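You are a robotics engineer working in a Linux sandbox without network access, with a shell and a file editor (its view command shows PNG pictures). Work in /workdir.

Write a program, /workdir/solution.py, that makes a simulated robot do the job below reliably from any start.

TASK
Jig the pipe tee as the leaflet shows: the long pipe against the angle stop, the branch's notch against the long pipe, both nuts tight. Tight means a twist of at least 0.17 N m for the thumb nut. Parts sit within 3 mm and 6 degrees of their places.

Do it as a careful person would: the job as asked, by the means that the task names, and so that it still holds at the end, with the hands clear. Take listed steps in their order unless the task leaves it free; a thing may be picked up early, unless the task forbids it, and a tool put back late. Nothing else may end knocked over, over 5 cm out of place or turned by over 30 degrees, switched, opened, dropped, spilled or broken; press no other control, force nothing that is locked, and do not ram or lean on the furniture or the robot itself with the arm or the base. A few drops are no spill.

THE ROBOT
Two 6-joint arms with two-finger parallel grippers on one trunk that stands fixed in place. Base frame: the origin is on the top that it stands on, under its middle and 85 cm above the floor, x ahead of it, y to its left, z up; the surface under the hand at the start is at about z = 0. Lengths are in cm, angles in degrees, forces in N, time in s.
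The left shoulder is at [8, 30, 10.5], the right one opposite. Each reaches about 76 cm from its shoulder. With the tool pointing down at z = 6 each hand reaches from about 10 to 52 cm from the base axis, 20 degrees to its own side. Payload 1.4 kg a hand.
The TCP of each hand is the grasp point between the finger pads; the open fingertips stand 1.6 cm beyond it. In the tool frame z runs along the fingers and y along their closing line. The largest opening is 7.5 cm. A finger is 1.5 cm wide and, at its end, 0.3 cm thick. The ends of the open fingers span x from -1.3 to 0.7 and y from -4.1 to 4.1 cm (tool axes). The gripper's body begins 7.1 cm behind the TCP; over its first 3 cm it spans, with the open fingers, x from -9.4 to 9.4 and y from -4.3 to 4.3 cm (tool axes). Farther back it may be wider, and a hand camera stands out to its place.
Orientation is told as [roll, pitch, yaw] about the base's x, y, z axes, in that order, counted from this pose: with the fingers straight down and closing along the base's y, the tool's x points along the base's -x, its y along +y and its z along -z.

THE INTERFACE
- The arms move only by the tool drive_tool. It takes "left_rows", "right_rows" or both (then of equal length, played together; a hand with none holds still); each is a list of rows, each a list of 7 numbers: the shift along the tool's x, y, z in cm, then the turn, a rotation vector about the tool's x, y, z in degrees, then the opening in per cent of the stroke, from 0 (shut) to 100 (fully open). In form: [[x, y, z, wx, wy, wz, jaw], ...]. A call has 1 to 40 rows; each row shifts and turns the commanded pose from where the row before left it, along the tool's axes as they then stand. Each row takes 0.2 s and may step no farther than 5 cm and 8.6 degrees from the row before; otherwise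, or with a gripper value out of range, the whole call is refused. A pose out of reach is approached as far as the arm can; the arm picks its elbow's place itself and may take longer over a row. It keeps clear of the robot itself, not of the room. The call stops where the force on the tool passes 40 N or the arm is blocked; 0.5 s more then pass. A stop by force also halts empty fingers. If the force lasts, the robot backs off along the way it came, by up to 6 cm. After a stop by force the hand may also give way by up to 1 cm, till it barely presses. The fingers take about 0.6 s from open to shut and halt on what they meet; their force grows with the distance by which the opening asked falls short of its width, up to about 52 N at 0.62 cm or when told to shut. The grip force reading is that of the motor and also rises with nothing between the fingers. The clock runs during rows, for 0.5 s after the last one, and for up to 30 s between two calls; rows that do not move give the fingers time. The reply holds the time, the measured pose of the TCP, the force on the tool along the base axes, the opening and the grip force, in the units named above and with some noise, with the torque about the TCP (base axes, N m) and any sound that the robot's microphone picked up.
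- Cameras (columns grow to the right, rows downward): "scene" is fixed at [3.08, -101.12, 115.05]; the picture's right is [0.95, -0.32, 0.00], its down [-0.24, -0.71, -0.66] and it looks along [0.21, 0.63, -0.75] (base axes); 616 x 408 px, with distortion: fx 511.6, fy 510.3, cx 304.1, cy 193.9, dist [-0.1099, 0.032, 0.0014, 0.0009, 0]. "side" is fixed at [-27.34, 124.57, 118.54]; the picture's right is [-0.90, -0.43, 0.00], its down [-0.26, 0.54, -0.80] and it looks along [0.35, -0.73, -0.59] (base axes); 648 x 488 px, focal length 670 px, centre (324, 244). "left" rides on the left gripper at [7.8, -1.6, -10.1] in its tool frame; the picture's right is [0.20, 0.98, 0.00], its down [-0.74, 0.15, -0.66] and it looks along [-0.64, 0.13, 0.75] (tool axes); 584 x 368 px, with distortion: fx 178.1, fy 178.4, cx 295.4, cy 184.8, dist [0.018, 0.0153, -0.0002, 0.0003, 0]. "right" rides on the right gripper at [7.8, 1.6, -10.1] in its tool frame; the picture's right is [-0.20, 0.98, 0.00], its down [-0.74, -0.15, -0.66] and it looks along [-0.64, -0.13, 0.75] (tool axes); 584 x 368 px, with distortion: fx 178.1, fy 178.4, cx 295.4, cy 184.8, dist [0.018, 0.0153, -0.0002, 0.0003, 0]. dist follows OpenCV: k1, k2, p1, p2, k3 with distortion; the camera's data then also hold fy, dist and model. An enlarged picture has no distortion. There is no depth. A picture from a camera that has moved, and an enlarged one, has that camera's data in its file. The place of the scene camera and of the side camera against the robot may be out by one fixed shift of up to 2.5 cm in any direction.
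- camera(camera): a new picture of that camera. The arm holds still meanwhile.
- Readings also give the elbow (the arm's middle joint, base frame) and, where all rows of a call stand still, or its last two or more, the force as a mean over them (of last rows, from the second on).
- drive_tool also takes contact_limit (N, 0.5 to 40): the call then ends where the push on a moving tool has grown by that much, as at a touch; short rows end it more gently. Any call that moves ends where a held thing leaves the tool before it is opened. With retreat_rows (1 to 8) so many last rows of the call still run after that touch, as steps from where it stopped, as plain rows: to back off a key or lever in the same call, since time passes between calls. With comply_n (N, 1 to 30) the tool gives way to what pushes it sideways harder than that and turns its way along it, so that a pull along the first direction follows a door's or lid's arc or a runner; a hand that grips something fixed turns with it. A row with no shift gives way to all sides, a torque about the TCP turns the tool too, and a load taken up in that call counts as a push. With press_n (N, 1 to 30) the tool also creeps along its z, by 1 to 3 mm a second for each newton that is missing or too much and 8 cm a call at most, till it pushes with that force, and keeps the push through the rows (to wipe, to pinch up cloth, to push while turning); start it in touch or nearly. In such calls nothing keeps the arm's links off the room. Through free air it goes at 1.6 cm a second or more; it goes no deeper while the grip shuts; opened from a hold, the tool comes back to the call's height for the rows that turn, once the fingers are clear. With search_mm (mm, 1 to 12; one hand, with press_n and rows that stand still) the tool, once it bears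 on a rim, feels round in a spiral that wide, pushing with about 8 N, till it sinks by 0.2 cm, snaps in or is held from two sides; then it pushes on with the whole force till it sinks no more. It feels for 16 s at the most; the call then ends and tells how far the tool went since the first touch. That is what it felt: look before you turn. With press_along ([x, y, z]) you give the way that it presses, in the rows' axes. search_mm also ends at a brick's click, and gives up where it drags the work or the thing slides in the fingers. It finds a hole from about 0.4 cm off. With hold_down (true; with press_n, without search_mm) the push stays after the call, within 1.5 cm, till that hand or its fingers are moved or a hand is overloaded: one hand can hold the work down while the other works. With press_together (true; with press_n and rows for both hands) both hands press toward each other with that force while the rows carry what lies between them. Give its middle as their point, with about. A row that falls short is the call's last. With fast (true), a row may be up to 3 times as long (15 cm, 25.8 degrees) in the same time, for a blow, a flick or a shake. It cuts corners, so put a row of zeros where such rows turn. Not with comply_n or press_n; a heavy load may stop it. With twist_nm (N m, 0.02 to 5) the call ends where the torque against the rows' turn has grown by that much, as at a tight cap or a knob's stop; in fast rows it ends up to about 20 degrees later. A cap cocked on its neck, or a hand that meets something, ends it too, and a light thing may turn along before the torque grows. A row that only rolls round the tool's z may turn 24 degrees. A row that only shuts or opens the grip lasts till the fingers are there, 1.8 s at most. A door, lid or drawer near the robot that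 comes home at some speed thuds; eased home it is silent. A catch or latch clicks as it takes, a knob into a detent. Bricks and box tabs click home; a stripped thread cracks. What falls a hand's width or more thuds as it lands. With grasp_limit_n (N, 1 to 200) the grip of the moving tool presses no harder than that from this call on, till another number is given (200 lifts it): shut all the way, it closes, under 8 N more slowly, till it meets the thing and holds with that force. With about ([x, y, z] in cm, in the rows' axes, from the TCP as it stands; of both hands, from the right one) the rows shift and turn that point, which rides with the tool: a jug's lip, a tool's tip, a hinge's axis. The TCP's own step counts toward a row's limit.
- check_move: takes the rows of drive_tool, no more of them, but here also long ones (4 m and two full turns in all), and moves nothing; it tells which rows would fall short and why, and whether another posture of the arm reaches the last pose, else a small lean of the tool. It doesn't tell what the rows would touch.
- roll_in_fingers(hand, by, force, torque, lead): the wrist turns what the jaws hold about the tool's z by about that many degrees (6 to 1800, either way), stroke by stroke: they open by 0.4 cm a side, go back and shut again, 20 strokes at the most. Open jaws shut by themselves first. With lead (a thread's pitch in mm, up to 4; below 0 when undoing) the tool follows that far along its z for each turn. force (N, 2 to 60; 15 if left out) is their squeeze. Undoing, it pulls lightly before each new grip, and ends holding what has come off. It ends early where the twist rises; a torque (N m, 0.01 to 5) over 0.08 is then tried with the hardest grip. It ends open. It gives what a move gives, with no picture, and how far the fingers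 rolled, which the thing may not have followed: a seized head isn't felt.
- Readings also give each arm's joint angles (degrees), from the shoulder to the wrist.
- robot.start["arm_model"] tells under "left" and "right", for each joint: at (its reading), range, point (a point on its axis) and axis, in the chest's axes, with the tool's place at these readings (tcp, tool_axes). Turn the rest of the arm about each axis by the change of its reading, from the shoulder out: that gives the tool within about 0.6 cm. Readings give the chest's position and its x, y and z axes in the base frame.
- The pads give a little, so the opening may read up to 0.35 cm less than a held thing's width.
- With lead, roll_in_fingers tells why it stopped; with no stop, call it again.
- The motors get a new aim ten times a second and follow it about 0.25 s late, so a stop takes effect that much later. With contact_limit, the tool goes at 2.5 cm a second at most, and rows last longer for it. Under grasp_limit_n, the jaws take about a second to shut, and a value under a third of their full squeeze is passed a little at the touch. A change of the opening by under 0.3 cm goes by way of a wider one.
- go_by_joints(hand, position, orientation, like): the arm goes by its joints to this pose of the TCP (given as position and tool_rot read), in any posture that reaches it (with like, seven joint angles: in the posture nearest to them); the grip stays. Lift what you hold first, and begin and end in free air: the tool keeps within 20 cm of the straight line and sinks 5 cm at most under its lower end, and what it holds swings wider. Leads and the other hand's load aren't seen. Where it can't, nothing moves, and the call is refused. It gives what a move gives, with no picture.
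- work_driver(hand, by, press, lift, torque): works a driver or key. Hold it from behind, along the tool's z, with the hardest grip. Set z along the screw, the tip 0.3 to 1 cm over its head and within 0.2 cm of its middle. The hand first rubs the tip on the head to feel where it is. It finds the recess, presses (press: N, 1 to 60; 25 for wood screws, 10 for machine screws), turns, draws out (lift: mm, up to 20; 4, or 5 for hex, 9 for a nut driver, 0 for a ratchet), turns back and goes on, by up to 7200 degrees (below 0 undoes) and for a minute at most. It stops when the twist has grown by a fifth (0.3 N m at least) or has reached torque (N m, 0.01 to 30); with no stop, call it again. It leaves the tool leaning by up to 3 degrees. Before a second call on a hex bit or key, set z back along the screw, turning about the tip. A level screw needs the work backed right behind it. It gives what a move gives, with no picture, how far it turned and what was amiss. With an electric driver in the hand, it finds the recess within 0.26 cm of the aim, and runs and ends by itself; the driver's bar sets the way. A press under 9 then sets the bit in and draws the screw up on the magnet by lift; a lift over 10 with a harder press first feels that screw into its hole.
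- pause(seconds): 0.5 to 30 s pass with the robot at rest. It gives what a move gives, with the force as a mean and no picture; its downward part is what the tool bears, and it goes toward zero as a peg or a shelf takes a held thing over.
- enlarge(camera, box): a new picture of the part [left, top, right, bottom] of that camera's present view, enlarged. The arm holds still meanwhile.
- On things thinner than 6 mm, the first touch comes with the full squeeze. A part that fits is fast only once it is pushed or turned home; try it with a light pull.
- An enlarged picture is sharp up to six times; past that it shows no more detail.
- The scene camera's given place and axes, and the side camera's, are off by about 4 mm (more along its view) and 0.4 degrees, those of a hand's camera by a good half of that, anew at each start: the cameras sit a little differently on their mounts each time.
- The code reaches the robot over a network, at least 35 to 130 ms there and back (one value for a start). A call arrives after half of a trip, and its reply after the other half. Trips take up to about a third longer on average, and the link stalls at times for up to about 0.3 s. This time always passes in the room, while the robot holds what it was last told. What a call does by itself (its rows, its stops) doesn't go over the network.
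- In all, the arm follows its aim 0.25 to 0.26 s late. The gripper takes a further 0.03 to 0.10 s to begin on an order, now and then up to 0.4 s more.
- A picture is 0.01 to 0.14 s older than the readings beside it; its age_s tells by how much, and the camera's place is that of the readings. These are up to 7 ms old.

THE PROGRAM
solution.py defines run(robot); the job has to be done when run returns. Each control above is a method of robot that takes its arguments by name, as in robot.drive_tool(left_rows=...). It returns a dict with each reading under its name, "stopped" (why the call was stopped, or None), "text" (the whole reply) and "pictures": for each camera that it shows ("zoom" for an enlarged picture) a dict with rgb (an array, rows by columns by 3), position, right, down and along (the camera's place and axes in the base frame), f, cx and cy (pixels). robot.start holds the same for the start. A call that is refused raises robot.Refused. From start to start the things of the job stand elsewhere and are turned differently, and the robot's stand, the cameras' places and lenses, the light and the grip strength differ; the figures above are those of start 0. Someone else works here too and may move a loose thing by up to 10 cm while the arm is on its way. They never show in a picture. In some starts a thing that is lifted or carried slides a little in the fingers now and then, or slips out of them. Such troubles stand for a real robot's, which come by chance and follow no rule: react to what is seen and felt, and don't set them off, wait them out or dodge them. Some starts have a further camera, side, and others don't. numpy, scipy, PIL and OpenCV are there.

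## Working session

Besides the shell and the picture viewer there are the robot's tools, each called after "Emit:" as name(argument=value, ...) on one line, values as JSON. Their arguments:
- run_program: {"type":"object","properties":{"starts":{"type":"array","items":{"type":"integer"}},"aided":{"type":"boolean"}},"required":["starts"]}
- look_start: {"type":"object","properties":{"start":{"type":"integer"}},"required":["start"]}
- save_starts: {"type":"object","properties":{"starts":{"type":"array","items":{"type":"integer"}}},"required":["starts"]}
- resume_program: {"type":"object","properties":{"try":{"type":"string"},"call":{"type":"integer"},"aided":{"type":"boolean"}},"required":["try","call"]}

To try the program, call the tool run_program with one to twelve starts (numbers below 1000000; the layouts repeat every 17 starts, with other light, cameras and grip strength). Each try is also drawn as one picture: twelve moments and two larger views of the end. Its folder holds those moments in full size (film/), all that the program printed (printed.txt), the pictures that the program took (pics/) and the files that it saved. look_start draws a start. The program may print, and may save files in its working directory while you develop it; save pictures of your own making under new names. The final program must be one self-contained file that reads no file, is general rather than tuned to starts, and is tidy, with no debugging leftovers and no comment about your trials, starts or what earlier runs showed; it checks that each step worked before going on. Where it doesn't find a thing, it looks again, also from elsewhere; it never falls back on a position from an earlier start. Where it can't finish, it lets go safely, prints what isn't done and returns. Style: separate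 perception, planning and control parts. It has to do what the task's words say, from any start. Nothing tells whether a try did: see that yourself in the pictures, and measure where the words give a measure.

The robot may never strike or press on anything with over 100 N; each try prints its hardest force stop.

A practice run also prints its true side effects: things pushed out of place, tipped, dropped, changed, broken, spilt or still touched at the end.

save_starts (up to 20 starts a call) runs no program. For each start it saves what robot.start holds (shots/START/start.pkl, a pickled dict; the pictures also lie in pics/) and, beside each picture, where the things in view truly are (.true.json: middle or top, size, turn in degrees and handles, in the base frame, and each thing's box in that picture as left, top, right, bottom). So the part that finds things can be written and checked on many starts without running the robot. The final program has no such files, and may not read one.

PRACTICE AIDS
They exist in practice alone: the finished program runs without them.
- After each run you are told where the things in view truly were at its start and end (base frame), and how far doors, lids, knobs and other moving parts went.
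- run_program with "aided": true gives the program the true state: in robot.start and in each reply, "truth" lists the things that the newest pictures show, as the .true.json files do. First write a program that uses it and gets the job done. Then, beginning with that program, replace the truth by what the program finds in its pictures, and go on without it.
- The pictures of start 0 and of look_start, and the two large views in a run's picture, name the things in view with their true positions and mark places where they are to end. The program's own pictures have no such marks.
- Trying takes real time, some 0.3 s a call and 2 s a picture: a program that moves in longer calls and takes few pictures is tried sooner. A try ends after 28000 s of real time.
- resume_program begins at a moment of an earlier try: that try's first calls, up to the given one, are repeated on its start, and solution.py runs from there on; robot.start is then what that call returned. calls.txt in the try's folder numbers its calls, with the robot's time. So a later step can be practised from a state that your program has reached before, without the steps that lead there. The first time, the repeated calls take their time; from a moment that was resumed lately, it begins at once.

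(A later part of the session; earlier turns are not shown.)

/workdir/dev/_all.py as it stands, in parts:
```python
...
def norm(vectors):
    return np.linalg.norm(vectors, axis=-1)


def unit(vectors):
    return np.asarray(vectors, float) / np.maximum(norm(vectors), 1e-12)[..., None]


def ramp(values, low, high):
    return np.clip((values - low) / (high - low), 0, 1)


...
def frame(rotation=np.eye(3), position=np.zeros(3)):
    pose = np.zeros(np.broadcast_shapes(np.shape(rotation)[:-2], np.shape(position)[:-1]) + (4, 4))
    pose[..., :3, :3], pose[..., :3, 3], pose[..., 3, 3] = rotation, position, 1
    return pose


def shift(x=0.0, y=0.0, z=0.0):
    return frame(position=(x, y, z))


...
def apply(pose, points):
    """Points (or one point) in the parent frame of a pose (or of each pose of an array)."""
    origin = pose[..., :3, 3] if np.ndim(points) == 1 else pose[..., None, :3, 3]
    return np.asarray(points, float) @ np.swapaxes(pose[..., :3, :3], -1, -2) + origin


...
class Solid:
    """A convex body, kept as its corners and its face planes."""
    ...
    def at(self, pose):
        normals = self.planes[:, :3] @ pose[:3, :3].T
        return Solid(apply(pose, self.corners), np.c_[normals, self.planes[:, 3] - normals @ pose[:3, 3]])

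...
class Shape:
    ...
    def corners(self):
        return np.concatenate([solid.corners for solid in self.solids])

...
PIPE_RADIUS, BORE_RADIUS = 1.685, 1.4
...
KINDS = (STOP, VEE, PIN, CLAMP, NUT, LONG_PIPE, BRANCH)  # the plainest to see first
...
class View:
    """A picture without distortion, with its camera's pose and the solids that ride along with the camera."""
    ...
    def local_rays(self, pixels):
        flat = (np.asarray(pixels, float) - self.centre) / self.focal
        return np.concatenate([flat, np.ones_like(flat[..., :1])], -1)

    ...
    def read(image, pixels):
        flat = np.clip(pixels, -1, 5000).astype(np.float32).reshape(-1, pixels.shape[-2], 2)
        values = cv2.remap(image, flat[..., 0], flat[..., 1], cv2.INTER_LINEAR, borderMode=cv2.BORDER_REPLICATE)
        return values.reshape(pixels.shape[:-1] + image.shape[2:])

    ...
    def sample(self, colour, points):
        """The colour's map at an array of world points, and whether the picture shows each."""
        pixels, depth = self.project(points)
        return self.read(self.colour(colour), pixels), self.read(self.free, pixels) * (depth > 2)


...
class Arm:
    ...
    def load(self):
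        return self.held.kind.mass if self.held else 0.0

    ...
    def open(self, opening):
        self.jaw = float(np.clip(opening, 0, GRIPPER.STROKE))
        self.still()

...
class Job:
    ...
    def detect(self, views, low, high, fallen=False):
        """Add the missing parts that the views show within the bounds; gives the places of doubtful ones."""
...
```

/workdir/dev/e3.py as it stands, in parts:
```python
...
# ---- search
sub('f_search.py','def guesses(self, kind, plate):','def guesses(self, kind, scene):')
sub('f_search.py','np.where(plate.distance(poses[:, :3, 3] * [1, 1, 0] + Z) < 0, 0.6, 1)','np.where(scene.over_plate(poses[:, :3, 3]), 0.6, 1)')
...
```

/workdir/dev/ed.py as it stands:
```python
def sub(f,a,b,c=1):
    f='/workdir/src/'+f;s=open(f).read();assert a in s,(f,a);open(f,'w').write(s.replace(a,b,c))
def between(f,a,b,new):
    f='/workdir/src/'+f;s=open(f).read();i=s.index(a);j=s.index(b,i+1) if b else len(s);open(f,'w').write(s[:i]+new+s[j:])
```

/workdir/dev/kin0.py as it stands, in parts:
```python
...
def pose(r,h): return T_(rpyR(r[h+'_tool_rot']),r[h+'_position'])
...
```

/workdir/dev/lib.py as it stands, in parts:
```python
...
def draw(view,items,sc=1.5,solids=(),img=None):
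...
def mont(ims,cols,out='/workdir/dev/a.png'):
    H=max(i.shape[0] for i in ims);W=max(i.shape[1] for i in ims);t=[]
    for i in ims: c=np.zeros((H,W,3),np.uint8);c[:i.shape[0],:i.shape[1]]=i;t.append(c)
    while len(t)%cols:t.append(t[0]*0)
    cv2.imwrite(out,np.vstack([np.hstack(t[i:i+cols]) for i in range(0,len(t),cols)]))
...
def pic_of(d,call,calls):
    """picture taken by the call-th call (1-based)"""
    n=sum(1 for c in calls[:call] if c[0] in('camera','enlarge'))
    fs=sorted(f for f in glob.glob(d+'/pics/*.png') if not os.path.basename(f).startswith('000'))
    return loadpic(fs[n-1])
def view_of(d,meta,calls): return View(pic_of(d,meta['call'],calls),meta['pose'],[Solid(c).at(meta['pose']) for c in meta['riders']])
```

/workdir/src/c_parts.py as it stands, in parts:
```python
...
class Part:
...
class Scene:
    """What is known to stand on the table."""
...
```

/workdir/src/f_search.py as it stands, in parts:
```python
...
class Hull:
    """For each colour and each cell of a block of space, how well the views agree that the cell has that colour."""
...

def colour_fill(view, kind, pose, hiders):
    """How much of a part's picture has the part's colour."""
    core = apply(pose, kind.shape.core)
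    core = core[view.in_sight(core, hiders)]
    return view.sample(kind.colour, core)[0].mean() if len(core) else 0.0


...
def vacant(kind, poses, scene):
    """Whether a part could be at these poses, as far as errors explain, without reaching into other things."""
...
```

```bash
cd /workdir; W=170 dev/lt 028_start84 620 1000 | head -70; cat dev/off.py dev/lib.py
```

```text
[354 621s] DROPPING long pipe [37.3 37.77 17.58]
[358 626s] trouble the long pipe has slipped out of the fingers
[368 640s] truly long pipe [[38.1, 37.9, 6.6], 0.0, 90)]
[368 640s] leaning long pipe 0.17 0.17 [1. 0.06 -0.05]
[368 640s] guess long pipe 0.27 0.17 [43.29 30.56 4.36] [1. -0. -0.01]
[368 640s] leaning long pipe 0.16 0.18 [0.4 0.81 -0.42]
[368 640s] guess long pipe 0.26 0.16 [24.71 33.8 4.97] [1. 0. -0.01]
[368 640s] leaning long pipe 0.25 0.31 [0.99 -0. -0.17]
[368 640s] guess long pipe 0.25 0.28 [39.15 36. 5.34] [0.99 -0. -0.17]
[368 640s] leaning long pipe 0.25 0.25 [-0.87 -0.49 0.05]
[368 640s] guess long pipe 0.25 0.25 [40.25 34.35 4.81] [1. -0. 0.02]
[368 640s] parts []
[376 656s] truly long pipe [[38.1, 37.9, 6.6], 0.0, 90)]
[376 656s] leaning long pipe 0.00 0.15 [0.82 -0.57 0.04]
[376 656s] guess long pipe 0.25 0.12 [35.79 36.97 4.12] [0.82 -0.57 0.04]
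[376 656s] leaning long pipe 0.00 0.14 [0.99 0.03 -0.1 ]
[376 656s] guess long pipe 0.25 0.11 [28.58 37.6 5.19] [0.99 0.03 -0.1 ]
[376 656s] leaning long pipe 0.14 0.12 [0.99 -0.14 0.05]
[376 656s] guess long pipe 0.25 0.14 [29.64 44.92 4.21] [1. 0. 0.]
[376 656s] leaning long pipe 0.18 0.17 [1. 0. -0.]
[376 656s] guess long pipe 0.24 0.18 [33.11 39.42 4.82] [1. 0. -0.01]
[376 656s] parts []
[384 673s] truly long pipe [[38.1, 37.9, 6.6], 0.0, 90)]
[384 673s] leaning long pipe 0.19 0.20 [1. -0. -0.01]
[384 673s] guess long pipe 0.31 0.19 [51.6 23.37 1.19] [1. 0. -0.01]
[384 673s] leaning long pipe 0.13 0.16 [1. -0. 0.06]
[384 673s] guess long pipe 0.25 0.13 [47.58 30.88 3.69] [1. -0. -0.02]
[384 673s] leaning long pipe 0.17 0.15 [-0.47 -0.86 0.2 ]
[384 673s] guess long pipe 0.24 0.17 [47.99 27.26 3.57] [1. 0. -0.04]
[384 673s] leaning long pipe 0.14 0.18 [0.9 -0.44 0.04]
[384 673s] guess long pipe 0.21 0.14 [35.38 31.07 4.14] [1. 0. -0.01]
[384 673s] parts []
[392 692s] truly long pipe [[38.1, 37.9, 6.6], 0.0, 90)]
[392 692s] leaning long pipe 0.17 0.16 [0.87 -0.46 0.15]
[392 692s] guess long pipe 0.30 0.17 [28.53 56.08 4.91] [1. 0. 0.07]
[392 692s] leaning long pipe 0.08 0.25 [0.81 0.52 0.28]
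[392 692s] guess long pipe 0.29 0.22 [31.73 54.31 5.2 ] [0.81 0.52 0.28]
[392 692s] leaning long pipe 0.09 0.13 [0.99 -0.13 -0.02]
[392 692s] guess long pipe 0.28 0.09 [30.35 56.65 4.88] [1. 0. 0.]
[392 692s] leaning long pipe 0.15 0.17 [-0.55 -0.81 -0.19]
[392 692s] guess long pipe 0.28 0.15 [43.57 45.96 4.26] [1. 0. 0.]
[392 692s] parts []
[400 714s] truly long pipe [[38.1, 37.9, 6.6], 0.0, 90)]
[400 714s] leaning long pipe 0.13 0.13 [1. 0. -0.05]
[400 714s] guess long pipe 0.30 0.13 [10.29 39.14 1.57] [1. 0. -0.03]
[400 714s] leaning long pipe 0.13 0.18 [1. -0.09 0.04]
[400 714s] guess long pipe 0.30 0.15 [7.31 41.53 1.53] [1. -0.09 0.04]
[400 714s] leaning long pipe 0.11 0.18 [-0.84 -0.55 0.04]
[400 714s] guess long pipe 0.28 0.15 [24.31 37.12 3.79] [-0.84 -0.55 0.04]
[400 714s] leaning long pipe 0.13 0.16 [0.99 -0. 0.14]
[400 714s] guess long pipe 0.28 0.13 [21.9 30.25 5.15] [1. 0. 0.09]
[400 714s] parts []
[408 734s] truly long pipe [[38.1, 37.9, 6.6], 0.0, 90)]
[408 734s] leaning long pipe 0.18 0.20 [-0.56 0.83 0.02]
[408 734s] guess long pipe 0.30 0.18 [4.65 26.4 2.23] [1. -0. -0.02]
[408 734s] leaning long pipe 0.14 0.13 [1. -0. -0.03]
[408 734s] guess long pipe 0.30 0.14 [4.52 23.04 1.5 ] [1. -0. -0.03]
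[408 734s] leaning long pipe 0.00 0.16 [-0.89 -0.46 -0. ]
[408 734s] guess long pipe 0.29 0.13 [4.42 27.57 1.1 ] [-0.89 -0.46 -0. ]
[408 734s] leaning long pipe 0.22 0.22 [1. -0. -0.03]
[408 734s] guess long pipe 0.28 0.22 [5.86 28.97 1.33] [1. -0. -0.02]
[408 734s] parts []
[416 753s] truly long pipe [[38.1, 37.9, 6.6], 0.0, 90)]
[416 753s] guess long pipe 0.19 0.16 [22.57 55.56 5.17] [1. 0. 0.]
[416 753s] guess long pipe 0.18 0.13 [22.26 52.45 4.43] [1. -0. 0.05]
[416 753s] guess long pipe 0.18 0.18 [17.29 57.31 1.71] [1. -0. -0.]
[416 753s] guess long pipe 0.16 0.13 [16.86 55.53 1.44] [1. 0. -0.01]
[416 753s] parts []
[424 772s] truly long pipe [[38.1, 37.9, 6.6], 0.0, 90)]
[424 772s] leaning long pipe 0.00 0.00 [1. -0. 0.01]
"""load a saved state offline"""
import sys,glob,os,time
sys.path[:0]=['/workdir/dev']
os.makedirs('/tmp/off',exist_ok=True);os.chdir('/tmp/off')
from hooks import *
S=load();globals().update({k:v for k,v in S.__dict__.items() if not k.startswith('__')})
def state(run,t=None):
    fs=sorted(glob.glob(f'/workdir/runs/{run}/state_*.pkl'),key=lambda f:float(f.split('_')[-1][:-4]))
    f=fs[-1] if t is None else min(fs,key=lambda f:abs(float(f.split('_')[-1][:-4])-t))
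    T=float(f.split('_')[-1][:-4]);d=pickle.load(open(f'/workdir/runs/{run}/out.pkl','rb'))
    class R: start=[c[2] for c in d['calls'] if abs(c[2].get('time_s',-9)-T)<0.006][-1]
    return load_state(S,R,f)[0]
import sys,glob,pickle,json,time
sys.path[:0]=['/workdir/dev']
_src=''.join(open(f).read() for f in sorted(glob.glob('/workdir/src/[a-z]_*.py')))
open('/workdir/dev/_all.py','w').write(_src+'\ndef note(*a): pass\n')
from _all import *
np.set_printoptions(precision=2,suppress=True,linewidth=170)
def draw(view,items,sc=1.5,solids=(),img=None):
    im=cv2.resize((view.rgb[...,::-1]*255).astype(np.uint8),None,fx=sc,fy=sc,interpolation=cv2.INTER_CUBIC) if img is None else img
    for it in items:
        shape,pose=it[:2];col=it[2] if len(it)>2 else (0,255,0)
        eye=apply(inverse(pose),view.eye);p=shape.samples(eye)[0];k=view.in_sight(apply(pose,p))
        for s in shape.screens: k[k]=~s.blocks(eye,p[k])
        for u in view.project(apply(pose,p[k]))[0]: cv2.circle(im,tuple(np.round(((u+.5)*sc-.5)*16).astype(int)),14,col,-1,cv2.LINE_AA,4)
    for s in solids:
        u,d=view.project(s.corners)
        if d.min()>.5: cv2.polylines(im,[cv2.convexHull(np.round(((u+.5)*sc-.5)*16).astype(np.int32))],True,(255,0,255),1,cv2.LINE_AA,4)
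    return im
def mont(ims,cols,out='/workdir/dev/a.png'):
    H=max(i.shape[0] for i in ims);W=max(i.shape[1] for i in ims);t=[]
    for i in ims: c=np.zeros((H,W,3),np.uint8);c[:i.shape[0],:i.shape[1]]=i;t.append(c)
    while len(t)%cols:t.append(t[0]*0)
    cv2.imwrite(out,np.vstack([np.hstack(t[i:i+cols]) for i in range(0,len(t),cols)]))
def loadpic(path):
    d=json.load(open(path[:-4]+'.json'));d['rgb']=cv2.imread(path)[...,::-1].copy();return d
import os
def run_dir(s): return sorted(glob.glob(f'/workdir/runs/*_start{s}'))[-1]
def pic_of(d,call,calls):
    """picture taken by the call-th call (1-based)"""
    n=sum(1 for c in calls[:call] if c[0] in('camera','enlarge'))
    fs=sorted(f for f in glob.glob(d+'/pics/*.png') if not os.path.basename(f).startswith('000'))
    return loadpic(fs[n-1])
def view_of(d,meta,calls): return View(pic_of(d,meta['call'],calls),meta['pose'],[Solid(c).at(meta['pose']) for c in meta['riders']])
```

```bash
cd /workdir/dev; cat > t.py <<'E'
from lib import *
def detects(run):
    d='/workdir/runs/'+run;o=pickle.load(open(d+'/out.pkl','rb'))
    return d,o,[n for n in o['notes'] if n[0]=='detect']
ims=[]
for run,kind in (('028_start84','long pipe'),('028_start84','branch pipe'),('028_start97','long pipe'),('028_start86','branch pipe')):
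    d,o,ds=detects(run);n=[n for n in ds if n[5]==[kind]][0]
    for m in n[2][:3]: ims.append(draw(view_of(d,m,o['calls']),[],0.9))
mont(ims,3)
E
python t.py
```

```text
(no output)
```

View /workdir/dev/a.png

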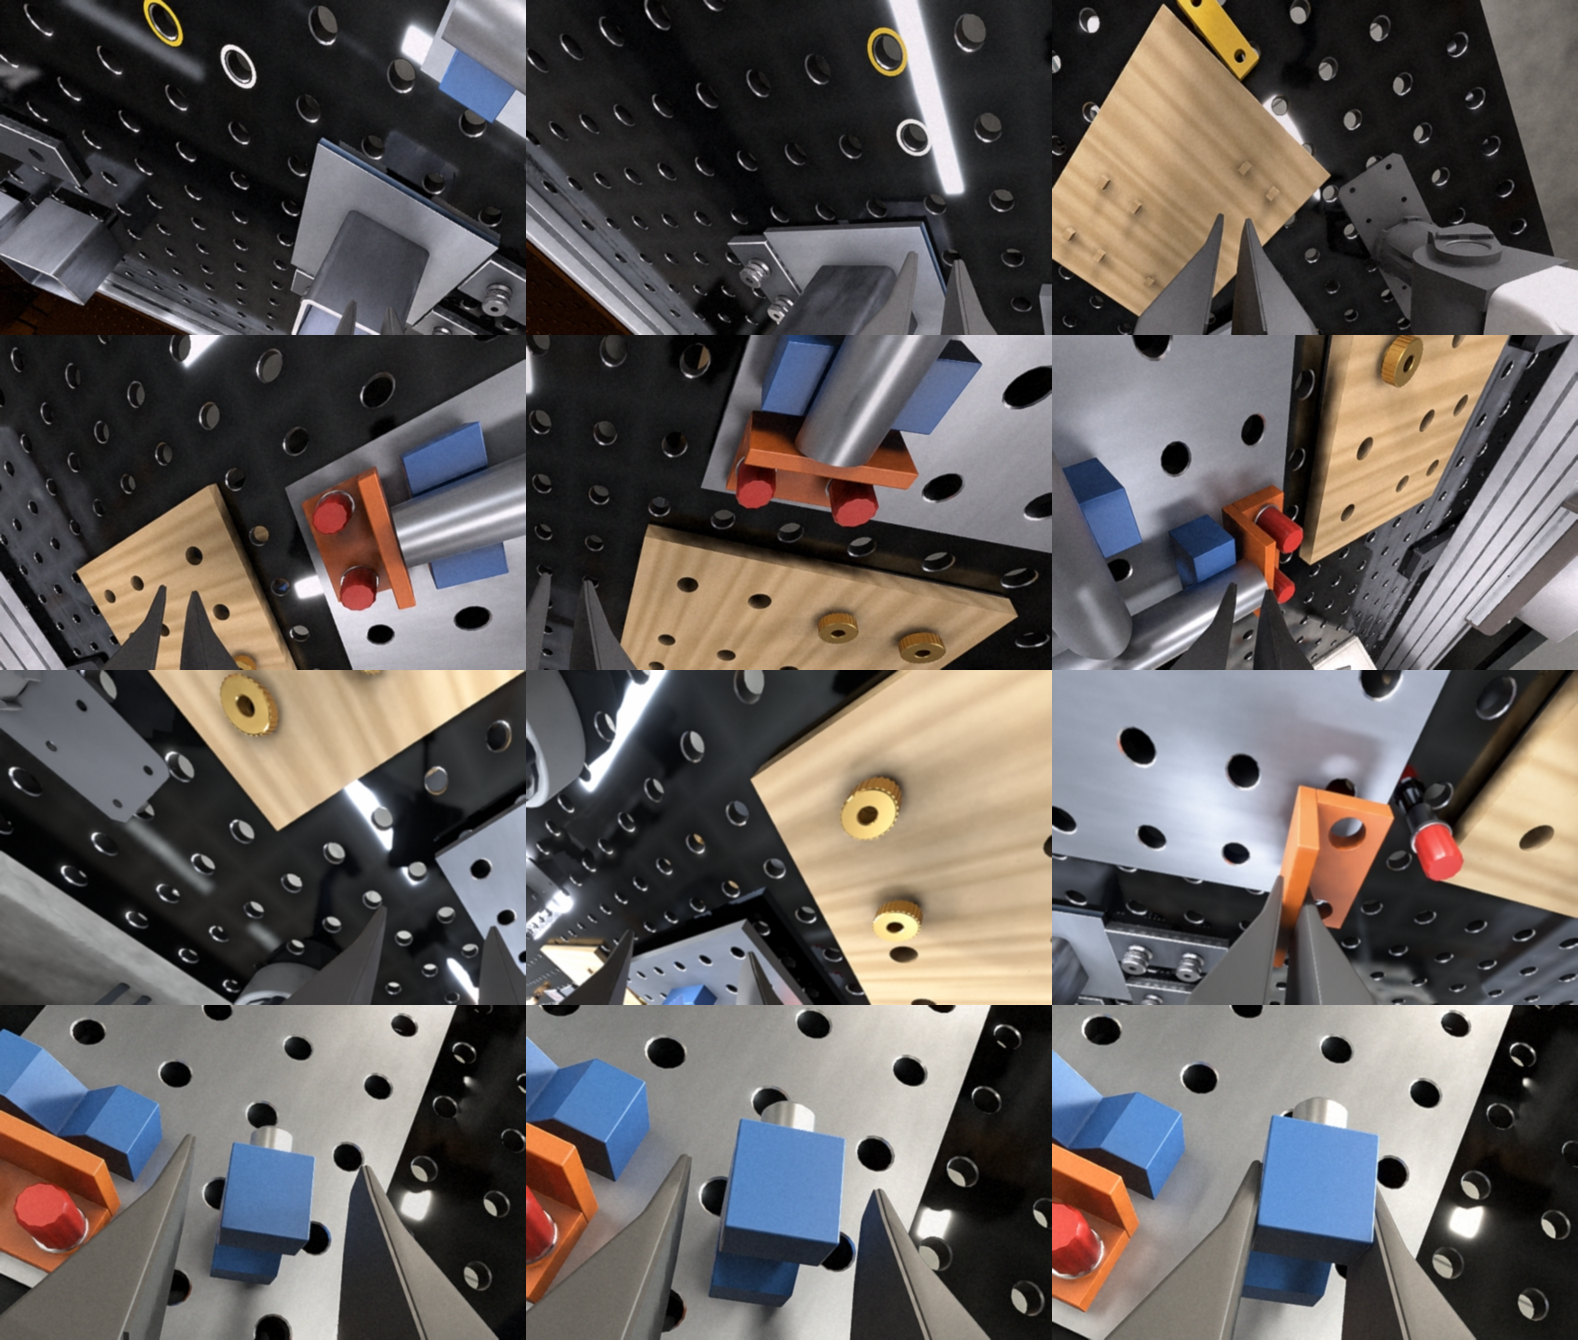

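```bash
cd /workdir; ls runs/028_start84/pics | grep png | sort -n | tr '\n' ' ' | cut -c1-600; echo; ls runs/028_start84/pics | grep -c png; python - <<'E'
import pickle
o=pickle.load(open('/workdir/runs/028_start84/out.pkl','rb'));c=o['calls']
ix=[i+1 for i,x in enumerate(c) if x[0] in('camera','enlarge')];print(len(ix),ix[:30])
E
sed -n 1,8p runs/028_start84/calls.txt | cut -c1-200; df -h /workdir | tail -1
```

```text
000_left.png 000_right.png 000_scene.png 000_side.png 005_left.png 008_left.png 011_left.png 014_zoom.png 017_zoom.png 019_zoom.png 022_zoom.png 024_zoom.png 027_zoom.png 029_left.png 032_left.png 034_left.png 037_zoom.png 039_left.png 042_zoom.png 044_zoom.png 047_zoom.png 049_zoom.png 052_zoom.png 054_zoom.png 058_zoom.png 060_zoom.png 062_zoom.png 067_zoom.png 070_zoom.png 072_zoom.png 077_zoom.png 084_left.png 087_zoom.png 090_zoom.png 092_zoom.png 096_zoom.png 099_zoom.png 103_zoom.png 110_zoom.png 113_zoom.png 117_zoom.png 119_zoom.png 122_zoom.png 133_zoom.png 135_zoom.png 137_zoom.png 

750
746 [4, 6, 8, 10, 12, 14, 16, 18, 20, 22, 24, 26, 28, 30, 32, 34, 36, 38, 40, 42, 45, 47, 49, 53, 55, 57, 61, 67, 70, 72]
1 2.8 s drive_tool
2 6.1 s drive_tool
3 8.6 s drive_tool
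4 8.7 s camera
5 16.5 s drive_tool
6 16.6 s camera
7 25.6 s drive_tool
8 25.7 s camera
/dev/vda        252G  6.6G   75G   9% /
```

```bash
cd /workdir/dev; python - <<'E'
s=open('lib.py').read()
s=s.replace("""fs=sorted(f for f in glob.glob(d+'/pics/*.png') if not os.path.basename(f).startswith('000'))""","""fs=sorted((f for f in glob.glob(d+'/pics/*.png') if not os.path.basename(f).startswith('000')),key=lambda f:int(os.path.basename(f).split('_')[0]))""")
open('lib.py','w').write(s)
E
python t.py
```

```text
(no output)
```

View /workdir/dev/a.png

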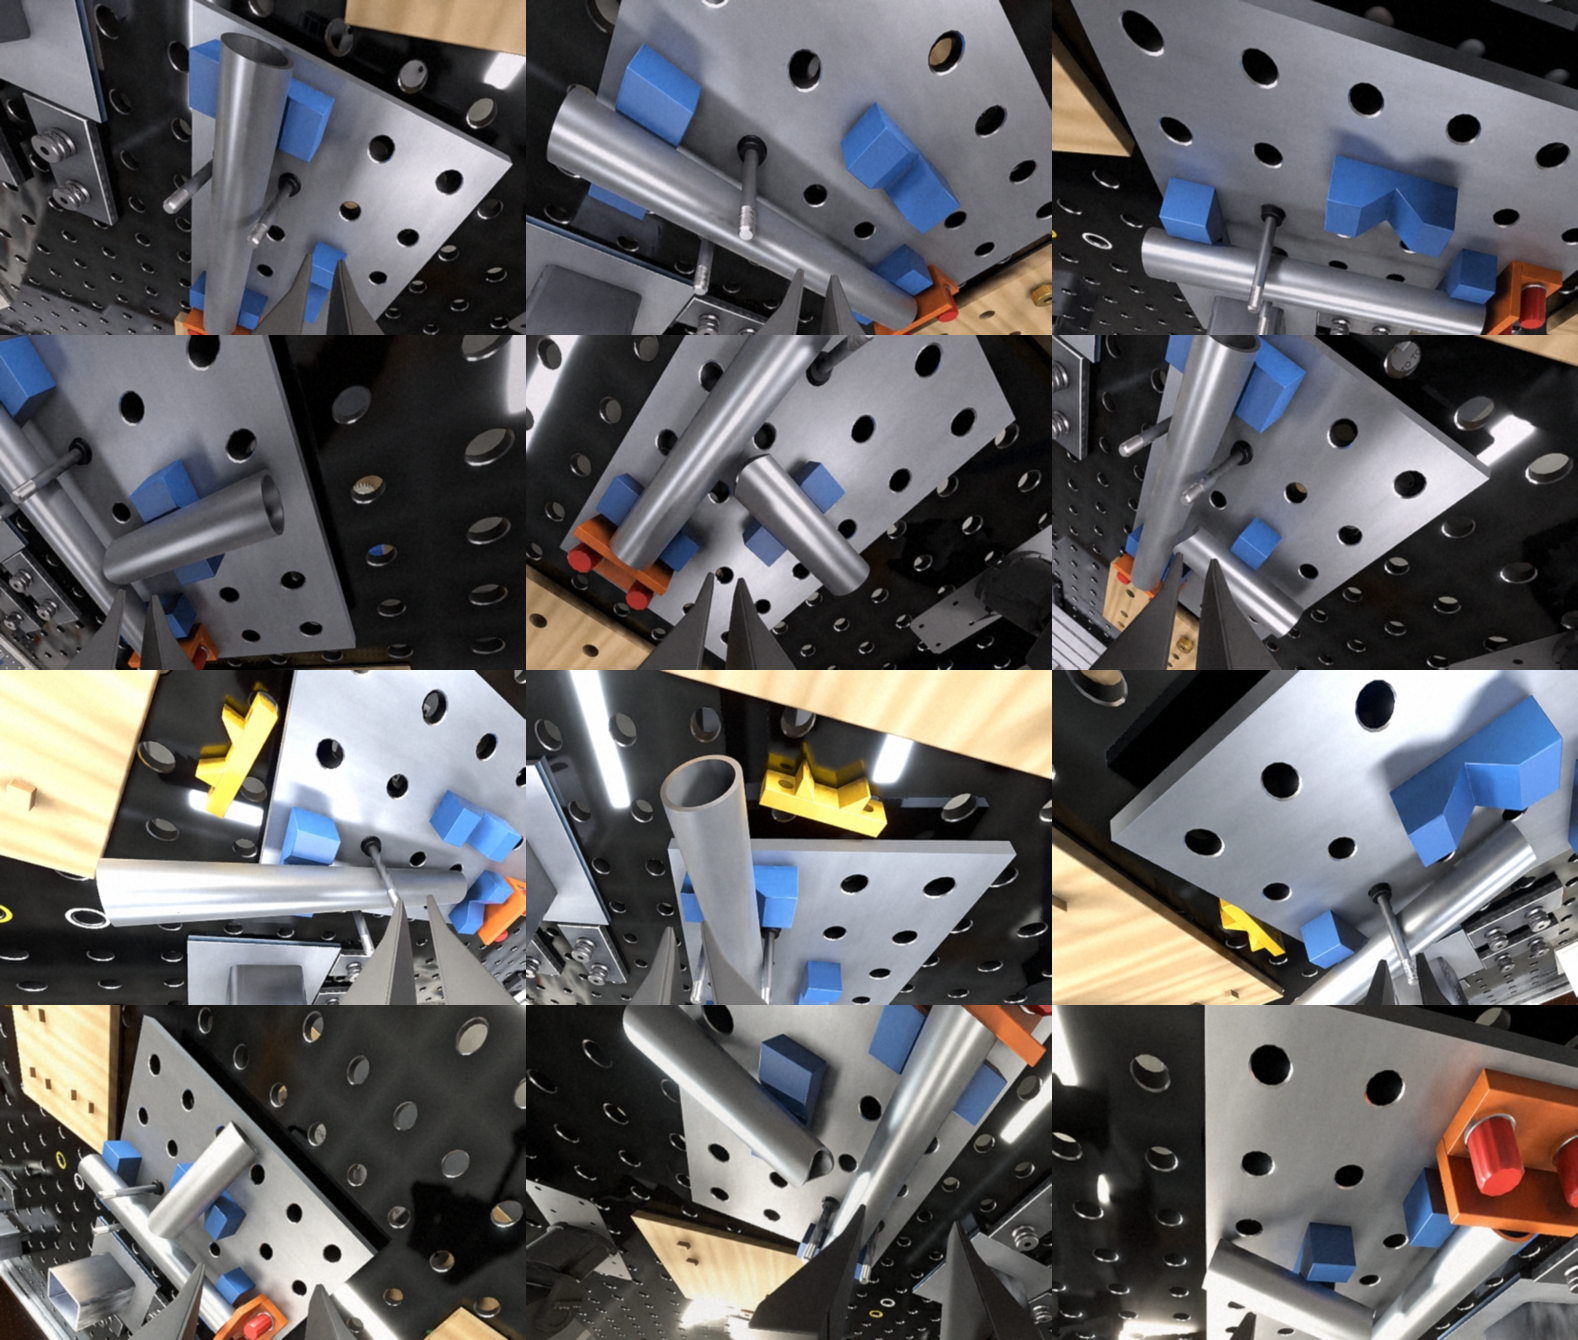

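```bash
cd /workdir/dev; python -c "
import cv2;print(cv2.__version__);d=cv2.createLineSegmentDetector();print(d)"; cat ed.py; cat > pipes.py <<'E'
"""collect the detect calls that looked for a pipe, with the truth"""
from lib import *
Y0={0:-9,1:6,2:1,3:-9,4:-9,5:21,6:-4,7:11,8:-9,9:1,10:31,11:-9,12:-9,13:1,14:6,15:-9,16:41}
cases=[]
for d in sorted(glob.glob('/workdir/runs/028_*')):
    o=pickle.load(open(d+'/out.pkl','rb'));y0=Y0[int(d.split('start')[-1])%17]
    for n in o['notes']:
        if n[0]=='detect' and len(n[5])==1 and 'pipe' in n[5][0]:
            call=-n[1]['call'];tr=None
            for c in o['calls'][:call+2]:
                for t in c[2].get('truth') or []:
                    if t['name'].endswith(n[5][0]): tr=t
            mid=apply(n[6]@shift(-32.5,-y0,-3),np.array(tr['centre']))
            inside=np.all(mid[:2]>n[3][:2]+3) and np.all(mid[:2]<n[4][:2]-3)
            if inside or len(cases)%7==0 or call%9==0:
                pics=[(pic_of(d,m['call'],o['calls']),m['pose'],m['riders']) for m in n[2]]
                cases.append(dict(run=d[-2:],call=call,kind=n[5][0],mid=mid,yaw=tr['yaw'],tilt=tr['tilt'],inside=inside,pics=pics,low=n[3],high=n[4],plate=n[6],boards=n[7],parts=n[8]))
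print(len(cases),sum(c['inside'] for c in cases))
import collections;print(collections.Counter((c['run'],c['kind'][:4],tuple(c['mid'].round(0).tolist()),c['tilt']) for c in cases if c['inside']))
pickle.dump(cases,open('/tmp/pipes.pkl','wb'))
E
python pipes.py
```

```text
4.12.0
< cv2.LineSegmentDetector 0x7f783d35cc10>
def sub(f,a,b,c=1):
    f='/workdir/src/'+f;s=open(f).read();assert a in s,(f,a);open(f,'w').write(s.replace(a,b,c))
def between(f,a,b,new):
    f='/workdir/src/'+f;s=open(f).read();i=s.index(a);j=s.index(b,i+1) if b else len(s);open(f,'w').write(s[:i]+new+s[j:])
101 67
Counter({('97', 'long', (37.0, -20.0, 6.0), 98): 14, ('84', 'bran', (30.0, 41.0, 7.0), 90): 11, ('86', 'bran', (29.0, 5.0, 6.0), 109): 10, ('89', 'bran', (33.0, -8.0, 6.0), 72): 10, ('84', 'long', (38.0, 38.0, 7.0), 90): 8, ('98', 'bran', (44.0, -14.0, 2.0), 90): 3, ('91', 'long', (23.0, -29.0, 3.0), 90): 2, ('91', 'long', (34.0, -20.0, 6.0), 75): 2, ('98', 'bran', (39.0, -16.0, 2.0), 90): 2, ('86', 'long', (30.0, -21.0, 3.0), 90): 1, ('90', 'long', (33.0, -2.0, 3.0), 90): 1, ('93', 'long', (34.0, -30.0, 3.0), 91): 1, ('95', 'long', (31.0, 14.0, 6.0), 79): 1, ('98', 'bran', (47.0, -9.0, 2.0), 90): 1})
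```

```bash
cd /workdir/dev; cat > e5.py <<'E'
from ed import *
sub('f_search.py','''def colour_fill(''','''def straight_edges(view):
    """The rays through both ends of the longest straight edges in a view."""
    lines = cv2.createLineSegmentDetector().detect(np.uint8(255 * np.sqrt(np.clip(view.rgb.max(2), 0, 1))))[0]
    ends = np.zeros((0, 2, 2)) if lines is None else lines.reshape(-1, 2, 2)
    ends = ends[[view.read(view.free, pair.mean(0)[None, None]).item() > 0.5 for pair in ends]]
    return unit(view.local_rays(ends[np.argsort(-norm(ends[:, 0] - ends[:, 1]))[:60]]) @ view.pose[:3, :3].T)


def grazing(points, axes, eyes, rays):
    """For each axis and each straight edge: whether the edge is the outline of a pipe on that axis, and the stretch
    of the axis that it spans."""
    offsets, axes = (eyes - points[:, None])[:, :, None], axes[:, None, None]
    across, slant = unit(np.cross(rays, axes)), np.sum(rays * axes, -1)
    aside = np.sum(offsets * across, -1)
    along = np.sum(offsets * (axes - slant[..., None] * rays), -1) / np.maximum(1 - slant ** 2, 1e-6)
    return (np.abs(np.abs(aside.sum(-1)) / 2 - PIPE_RADIUS) < 0.2) & (np.ptp(aside, axis=-1) < 0.15), np.sort(along)


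def pipe_guesses(views, kind):
    """Poses at which a pipe's outlines lie on straight edges in the views, with their scores, the best first.
    Any two edges, taken for outlines, fix an axis."""
    edges = [straight_edges(view) for view in views]
    rays, eyes = np.concatenate(edges), np.repeat([view.eye for view in views], [len(found) for found in edges], 0)
    normals = unit(np.cross(rays[:, 0], rays[:, 1]))
    edge = np.tile(np.arange(len(rays)), 2)
    normals, pairs = np.r_[normals, -normals], np.transpose(np.triu_indices(len(edge), 1))
    pairs = pairs[norm(np.cross(*normals[pairs.T])) > 0.08]
    axes = unit(np.cross(*normals[pairs.T]))
    first = edge[pairs[:, 0]]
    planes = np.concatenate([normals[pairs], np.cross(normals[first], rays[first].sum(1))[:, None]], 1)
    levels = np.sum(planes * eyes[np.c_[edge[pairs], first]], -1) + [PIPE_RADIUS, PIPE_RADIUS, 0]
    points = (np.linalg.pinv(planes) @ levels[..., None])[..., 0]
    likely = (np.abs(points[:, 2] - 6) < 5.2) & (norm(points - eyes[first]) < 45)
    points, axes = points[likely], axes[likely]

    length = np.ptp(kind.shape.corners[:, 2])
    marks = np.arange(-length - 3, length + 3, 0.5)
    beyond = np.abs(marks[:, None] - marks) - length / 2
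    window = (beyond < 0) - 1.5 * (np.abs(beyond - 1.8) < 1.5)
    scores = []
    for rows in np.array_split(np.arange(len(points)), len(points) // 500 + 1):
        touching, spans = grazing(points[rows], axes[rows], eyes, rays)
        cover = np.zeros((len(rows), len(marks)))
        np.add.at(cover, np.nonzero(touching)[0], (spans[touching][:, :1] < marks) & (marks < spans[touching][:, 1:]))
        scores.append(cover @ window / (4 * len(views) * length) * (np.abs(marks) < length / 2))
    scores = np.concatenate(scores)
    line, mark = np.unravel_index(np.argsort(-scores, None)[:3000], scores.shape)
    sides = unit(np.cross(Z + 1e-3 * X, axes[line]))
    turns = np.stack([np.cross(sides, axes[line]), sides, axes[line]], -1)
    return scores[line, mark], frame(turns, points[line] + marks[mark, None] * axes[line])


def colour_fill(''')
E
python e5.py; cat > t.py <<'E'
from lib import *
cases=pickle.load(open('/tmp/pipes.pkl','rb'));K={k.name:k for k in KINDS}
def load(c):
    views=[View(p,pose,[Solid(r).at(pose) for r in rid]) for p,pose,rid in c['pics']]
    sc=Scene(c['plate']);sc.boards=c['boards'];sc.parts=[Part(K[n],p) for n,p in c['parts']]
    return views,sc,K[c['kind']]
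if __name__=='__main__':
  for c in cases[::2]:
    views,sc,kind=load(c);t=time.process_time()
    s,p=pipe_guesses(views,kind);t=time.process_time()-t
    ok=vacant(kind,p,sc);s,p=s[ok],p[ok];d=norm(p[:,:3,3]-c['mid']);good=np.nonzero(d<1.5)[0]
    print(c['run'],c['call'],c['kind'][:4],c['inside'],'%.1fs'%t,len(s),'best %.2f d %.1f'%((s[0],d[0]) if len(s) else (0,0)),'first good',good[:1],s[good[:1]],d[good[:1]])
E
python t.py
```

```text
84 368 long True 7.4s 2285 best 0.47 d 2.7 first good [2] [0.46] [1.23]
84 432 long False 4.3s 2812 best 0.54 d 53.9 first good [] [] []
84 486 long False 7.0s 2000 best 0.34 d 27.6 first good [] [] []
84 558 long False 5.3s 834 best 0.32 d 38.5 first good [] [] []
84 614 long True 8.3s 2792 best 0.60 d 0.3 first good [0] [0.6] [0.29]
84 684 long False 8.9s 2048 best 0.54 d 32.4 first good [] [] []
84 732 long True 10.3s 2000 best 0.39 d 16.1 first good [] [] []
84 769 long True 5.0s 2504 best 0.43 d 4.1 first good [258] [0.36] [1.23]
84 842 bran True 5.7s 1539 best 0.45 d 0.4 first good [0] [0.45] [0.37]
84 882 bran False 8.4s 2049 best 0.42 d 42.6 first good [] [] []
84 1062 bran False 6.6s 2426 best 0.67 d 28.9 first good [] [] []
84 1134 bran False 8.8s 1525 best 0.33 d 23.6 first good [] [] []
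84 1197 bran False 4.4s 2636 best 0.30 d 11.0 first good [] [] []
84 1269 bran False 10.4s 1990 best 0.82 d 28.1 first good [] [] []
84 1349 bran False 7.6s 3000 best 0.67 d 48.0 first good [] [] []
84 1395 bran True 9.5s 916 best 0.45 d 7.1 first good [110] [0.4] [0.29]
84 1456 bran True 8.5s 1502 best 0.59 d 0.5 first good [0] [0.59] [0.51]
84 1503 bran True 14.3s 1190 best 0.32 d 11.0 first good [155] [0.28] [1.04]
84 1575 bran False 4.5s 2972 best 0.48 d 43.6 first good [] [] []
86 473 bran True 6.5s 1712 best 0.60 d 0.3 first good [0] [0.6] [0.28]
86 508 bran True 6.3s 1911 best 0.46 d 0.1 first good [0] [0.46] [0.07]
86 531 bran False 11.2s 2933 best 0.78 d 26.3 first good [] [] []
86 561 bran True 7.3s 2562 best 0.28 d 17.9 first good [34] [0.24] [0.65]
86 682 bran True 8.1s 2029 best 0.50 d 25.5 first good [428] [0.3] [1.21]
86 828 bran True 7.1s 1252 best 0.53 d 27.2 first good [272] [0.31] [0.14]
86 855 bran False 7.6s 2382 best 0.49 d 28.6 first good [] [] []
86 909 bran False 5.3s 1379 best 0.43 d 39.9 first good [] [] []
89 173 bran True 8.6s 2150 best 0.32 d 14.7 first good [58] [0.27] [1.08]
89 189 bran True 6.1s 2208 best 0.26 d 16.1 first good [] [] []
89 417 bran True 7.4s 2817 best 0.40 d 21.8 first good [80] [0.33] [0.45]
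89 495 bran False 14.2s 2703 best 0.57 d 55.4 first good [] [] []
89 543 bran True 8.0s 2448 best 0.26 d 17.6 first good [] [] []
89 567 bran True 6.6s 2444 best 0.34 d 17.7 first good [646] [0.2] [1.44]
89 599 bran True 4.0s 2922 best 0.44 d 23.3 first good [147] [0.33] [0.27]
91 557 long True 7.8s 2841 best 0.60 d 0.3 first good [0] [0.6] [0.29]
91 611 long True 7.5s 2760 best 0.54 d 0.2 first good [0] [0.54] [0.22]
93 591 long True 8.7s 2747 best 0.65 d 0.1 first good [0] [0.65] [0.11]
97 584 long True 7.8s 1772 best 0.41 d 16.1 first good [77] [0.3] [0.46]
97 600 long True 7.4s 1785 best 0.40 d 11.2 first good [314] [0.24] [0.18]
97 657 long False 6.2s 1318 best 0.27 d 42.4 first good [] [] []
97 789 long True 5.6s 1962 best 0.36 d 2.7 first good [3] [0.36] [0.72]
97 919 long True 5.4s 1511 best 0.33 d 10.4 first good [] [] []
97 974 long False 3.8s 1243 best 0.31 d 54.9 first good [] [] []
97 1046 long True 4.6s 2083 best 0.40 d 11.1 first good [131] [0.38] [1.24]
97 1084 long True 12.9s 2562 best 0.48 d 22.8 first good [627] [0.27] [0.59]
97 1241 long True 5.7s 1066 best 0.33 d 11.6 first good [352] [0.26] [1.33]
97 1332 long False 5.0s 1233 best 0.34 d 54.5 first good [] [] []
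97 1399 long True 6.1s 1447 best 0.31 d 23.8 first good [642] [0.24] [0.42]
98 455 bran True 6.5s 1153 best 0.48 d 0.7 first good [0] [0.48] [0.73]
98 513 bran True 5.1s 1988 best 0.67 d 0.5 first good [0] [0.67] [0.54]
98 661 bran True 3.4s 2037 best 0.67 d 0.1 first good [0] [0.67] [0.05]
```

```bash
cd /workdir/dev; cat > e6.py <<'E'
from ed import *
between('f_search.py','def pipe_guesses(','def colour_fill(','''def streakiness(views, poses, length):
    """How much the views look like a pipe at each pose: shaded across its axis, and even along it."""
    axes = poses[:, None, :3, 2]
    spine = poses[:, None, :3, 3] + np.arange(1 - length / 2, length / 2 - 1.5, 0.4)[:, None] * axes
    total, count = 0.0, 0.0
    for view in views:
        across = unit(np.cross(axes, spine - view.eye))
        bright, seen = view.sample("bright", spine + np.linspace(-1.2, 1.2, 5)[:, None, None, None] * across)
        seen = seen.min(0)
        even = ramp(np.abs(np.gradient(bright, axis=2)).max(0), 0.12, 0.04)
        shaded = ramp(np.ptp(bright, axis=0), 0.03, 0.2) * ramp(bright.max(0), -1.7, -1.2)
        total, count = total + np.sum(seen * even * shaded, 1), count + seen.sum(1)
    return total / np.maximum(count, 0.5 * len(views) * spine.shape[1])


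def outline_axes(eyes, rays):
    """A point and the direction of each axis that two straight edges fix if they are taken for a pipe's outlines."""
    normals = unit(np.cross(rays[:, 0], rays[:, 1]))
    normals, pairs = np.r_[normals, -normals], np.transpose(np.triu_indices(2 * len(rays), 1))
    pairs = pairs[norm(np.cross(*normals[pairs.T])) > 0.08]
    edges = pairs[:, [0, 1, 0]] % len(rays)
    planes = np.concatenate([normals[pairs], np.cross(normals[edges[:, :1]], rays[edges[:, :1]].sum(2))], 1)
    levels = np.sum(planes * eyes[edges], -1) + [PIPE_RADIUS, PIPE_RADIUS, 0]
    return (np.linalg.pinv(planes) @ levels[..., None])[..., 0], unit(np.cross(*normals[pairs.T]))


def pipe_guesses(views, kind, low, high):
    """Poses within the bounds at which a pipe's outlines lie on straight edges in the views, with their scores, the
    best first. That finds it also on the plate, which is of the same steel."""
    edges = [straight_edges(view) for view in views]
    rays, eyes = np.concatenate(edges), np.repeat([view.eye for view in views], [len(found) for found in edges], 0)
    points, axes = outline_axes(eyes, rays)
    within = np.all((points > np.r_[low[:2], 1]) & (points < np.r_[high[:2], Hull.HEIGHT]), 1)
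    points, axes, length = points[within], axes[within], np.ptp(kind.shape.corners[:, 2])
    marks = np.arange(-length - 3, length + 3, 0.5)
    beyond = np.abs(marks[:, None] - marks) - length / 2
    window = ((beyond < 0) - 1.5 * (np.abs(beyond - 1.8) < 1.5)) * (np.abs(marks) < length / 2)
    scores = np.zeros((len(points), len(marks)))
    for rows in np.array_split(np.arange(len(points)), len(points) // 500 + 1):
        touching, spans = grazing(points[rows], axes[rows], eyes, rays)
        covered = (spans[touching][:, :1] < marks) & (marks < spans[touching][:, 1:])
        np.add.at(scores, rows[np.nonzero(touching)[0]], covered @ window / (4 * len(views) * length))
    peaks = scores * (scores == ndimage.maximum_filter1d(scores, 5))
    line, mark = np.unravel_index(np.argsort(-peaks, None)[:6000], scores.shape)
    sides = unit(np.cross(Z + 1e-3 * X, axes[line]))
    poses = frame(np.stack([np.cross(sides, axes[line]), sides, axes[line]], -1), points[line] + marks[mark, None] * axes[line])
    scores = np.minimum(scores[line, mark], 0.6) * streakiness(views, poses, length)
    return np.sort(scores)[::-1], poses[np.argsort(-scores)]


''')
E
python e6.py; sed -i 's/pipe_guesses(views,kind)/pipe_guesses(views,kind,c["low"],c["high"])/' t.py; python t.py
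```

```text
84 368 long True 6.0s 4413 best 0.31 d 0.7 first good [0] [0.31] [0.72]
84 432 long False 4.0s 4738 best 0.46 d 64.1 first good [] [] []
84 486 long False 5.6s 4782 best 0.19 d 37.5 first good [] [] []
84 558 long False 5.0s 2086 best 0.10 d 27.6 first good [] [] []
84 614 long True 6.4s 4929 best 0.45 d 0.3 first good [0] [0.45] [0.29]
84 684 long False 6.6s 2305 best 0.16 d 39.1 first good [] [] []
84 732 long True 8.7s 4527 best 0.09 d 0.8 first good [0] [0.09] [0.8]
84 769 long True 4.3s 4845 best 0.30 d 0.7 first good [0] [0.3] [0.73]
84 842 bran True 5.0s 2728 best 0.41 d 0.4 first good [0] [0.41] [0.37]
84 882 bran False 6.3s 4318 best 0.14 d 43.8 first good [] [] []
84 1062 bran False 5.0s 4542 best 0.19 d 27.5 first good [] [] []
84 1134 bran False 6.9s 3543 best 0.07 d 26.7 first good [] [] []
84 1197 bran False 3.8s 4906 best 0.06 d 6.1 first good [] [] []
84 1269 bran False 6.5s 4508 best 0.30 d 27.0 first good [] [] []
84 1349 bran False 4.5s 5537 best 0.43 d 49.3 first good [] [] []
84 1395 bran True 6.6s 3110 best 0.37 d 0.3 first good [0] [0.37] [0.29]
84 1456 bran True 5.7s 3105 best 0.55 d 0.5 first good [0] [0.55] [0.47]
84 1503 bran True 9.7s 3302 best 0.17 d 1.5 first good [1] [0.16] [1.01]
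84 1575 bran False 3.3s 5728 best 0.34 d 61.2 first good [] [] []
86 473 bran True 4.7s 3087 best 0.58 d 0.4 first good [0] [0.58] [0.36]
86 508 bran True 4.9s 3263 best 0.44 d 0.1 first good [0] [0.44] [0.07]
86 531 bran False 7.0s 5867 best 0.12 d 22.3 first good [] [] []
86 561 bran True 4.7s 4718 best 0.12 d 3.1 first good [1] [0.12] [1.11]
86 682 bran True 5.1s 3456 best 0.27 d 0.1 first good [0] [0.27] [0.1]
86 828 bran True 4.6s 3732 best 0.28 d 0.5 first good [0] [0.28] [0.49]
86 855 bran False 4.8s 4855 best 0.34 d 28.6 first good [] [] []
86 909 bran False 3.0s 3542 best 0.10 d 42.5 first good [] [] []
89 173 bran True 5.4s 3882 best 0.18 d 1.6 first good [3] [0.17] [0.48]
89 189 bran True 4.1s 4493 best 0.09 d 7.8 first good [] [] []
89 417 bran True 5.0s 4757 best 0.25 d 0.8 first good [0] [0.25] [0.83]
89 495 bran False 8.2s 5479 best 0.24 d 55.0 first good [] [] []
89 543 bran True 5.3s 4845 best 0.07 d 16.8 first good [] [] []
89 567 bran True 4.4s 4348 best 0.10 d 0.6 first good [0] [0.1] [0.57]
89 599 bran True 3.7s 5238 best 0.26 d 0.2 first good [0] [0.26] [0.21]
91 557 long True 6.3s 4766 best 0.59 d 0.3 first good [0] [0.59] [0.29]
91 611 long True 5.5s 4082 best 0.52 d 0.2 first good [0] [0.52] [0.22]
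93 591 long True 6.8s 4601 best 0.55 d 0.3 first good [0] [0.55] [0.25]
97 584 long True 7.2s 3720 best 0.23 d 0.2 first good [0] [0.23] [0.18]
97 600 long True 6.3s 4241 best 0.19 d 1.5 first good [4] [0.19] [0.68]
97 657 long False 6.0s 4127 best 0.07 d 46.8 first good [] [] []
97 789 long True 5.4s 4562 best 0.29 d 1.2 first good [0] [0.29] [1.18]
97 919 long True 5.0s 3854 best 0.18 d 0.6 first good [0] [0.18] [0.64]
97 974 long False 3.6s 2598 best 0.06 d 47.0 first good [] [] []
97 1046 long True 4.7s 4068 best 0.26 d 1.2 first good [0] [0.26] [1.24]
97 1084 long True 10.6s 5784 best 0.12 d 2.6 first good [2] [0.12] [0.62]
97 1241 long True 5.2s 3628 best 0.17 d 0.1 first good [0] [0.17] [0.14]
97 1332 long False 4.7s 3187 best 0.07 d 49.4 first good [] [] []
97 1399 long True 5.9s 3483 best 0.18 d 1.4 first good [0] [0.18] [1.35]
98 455 bran True 6.1s 3406 best 0.37 d 0.7 first good [0] [0.37] [0.73]
98 513 bran True 4.9s 3723 best 0.56 d 0.3 first good [0] [0.56] [0.31]
98 661 bran True 3.4s 4662 best 0.56 d 0.1 first good [0] [0.56] [0.12]
```

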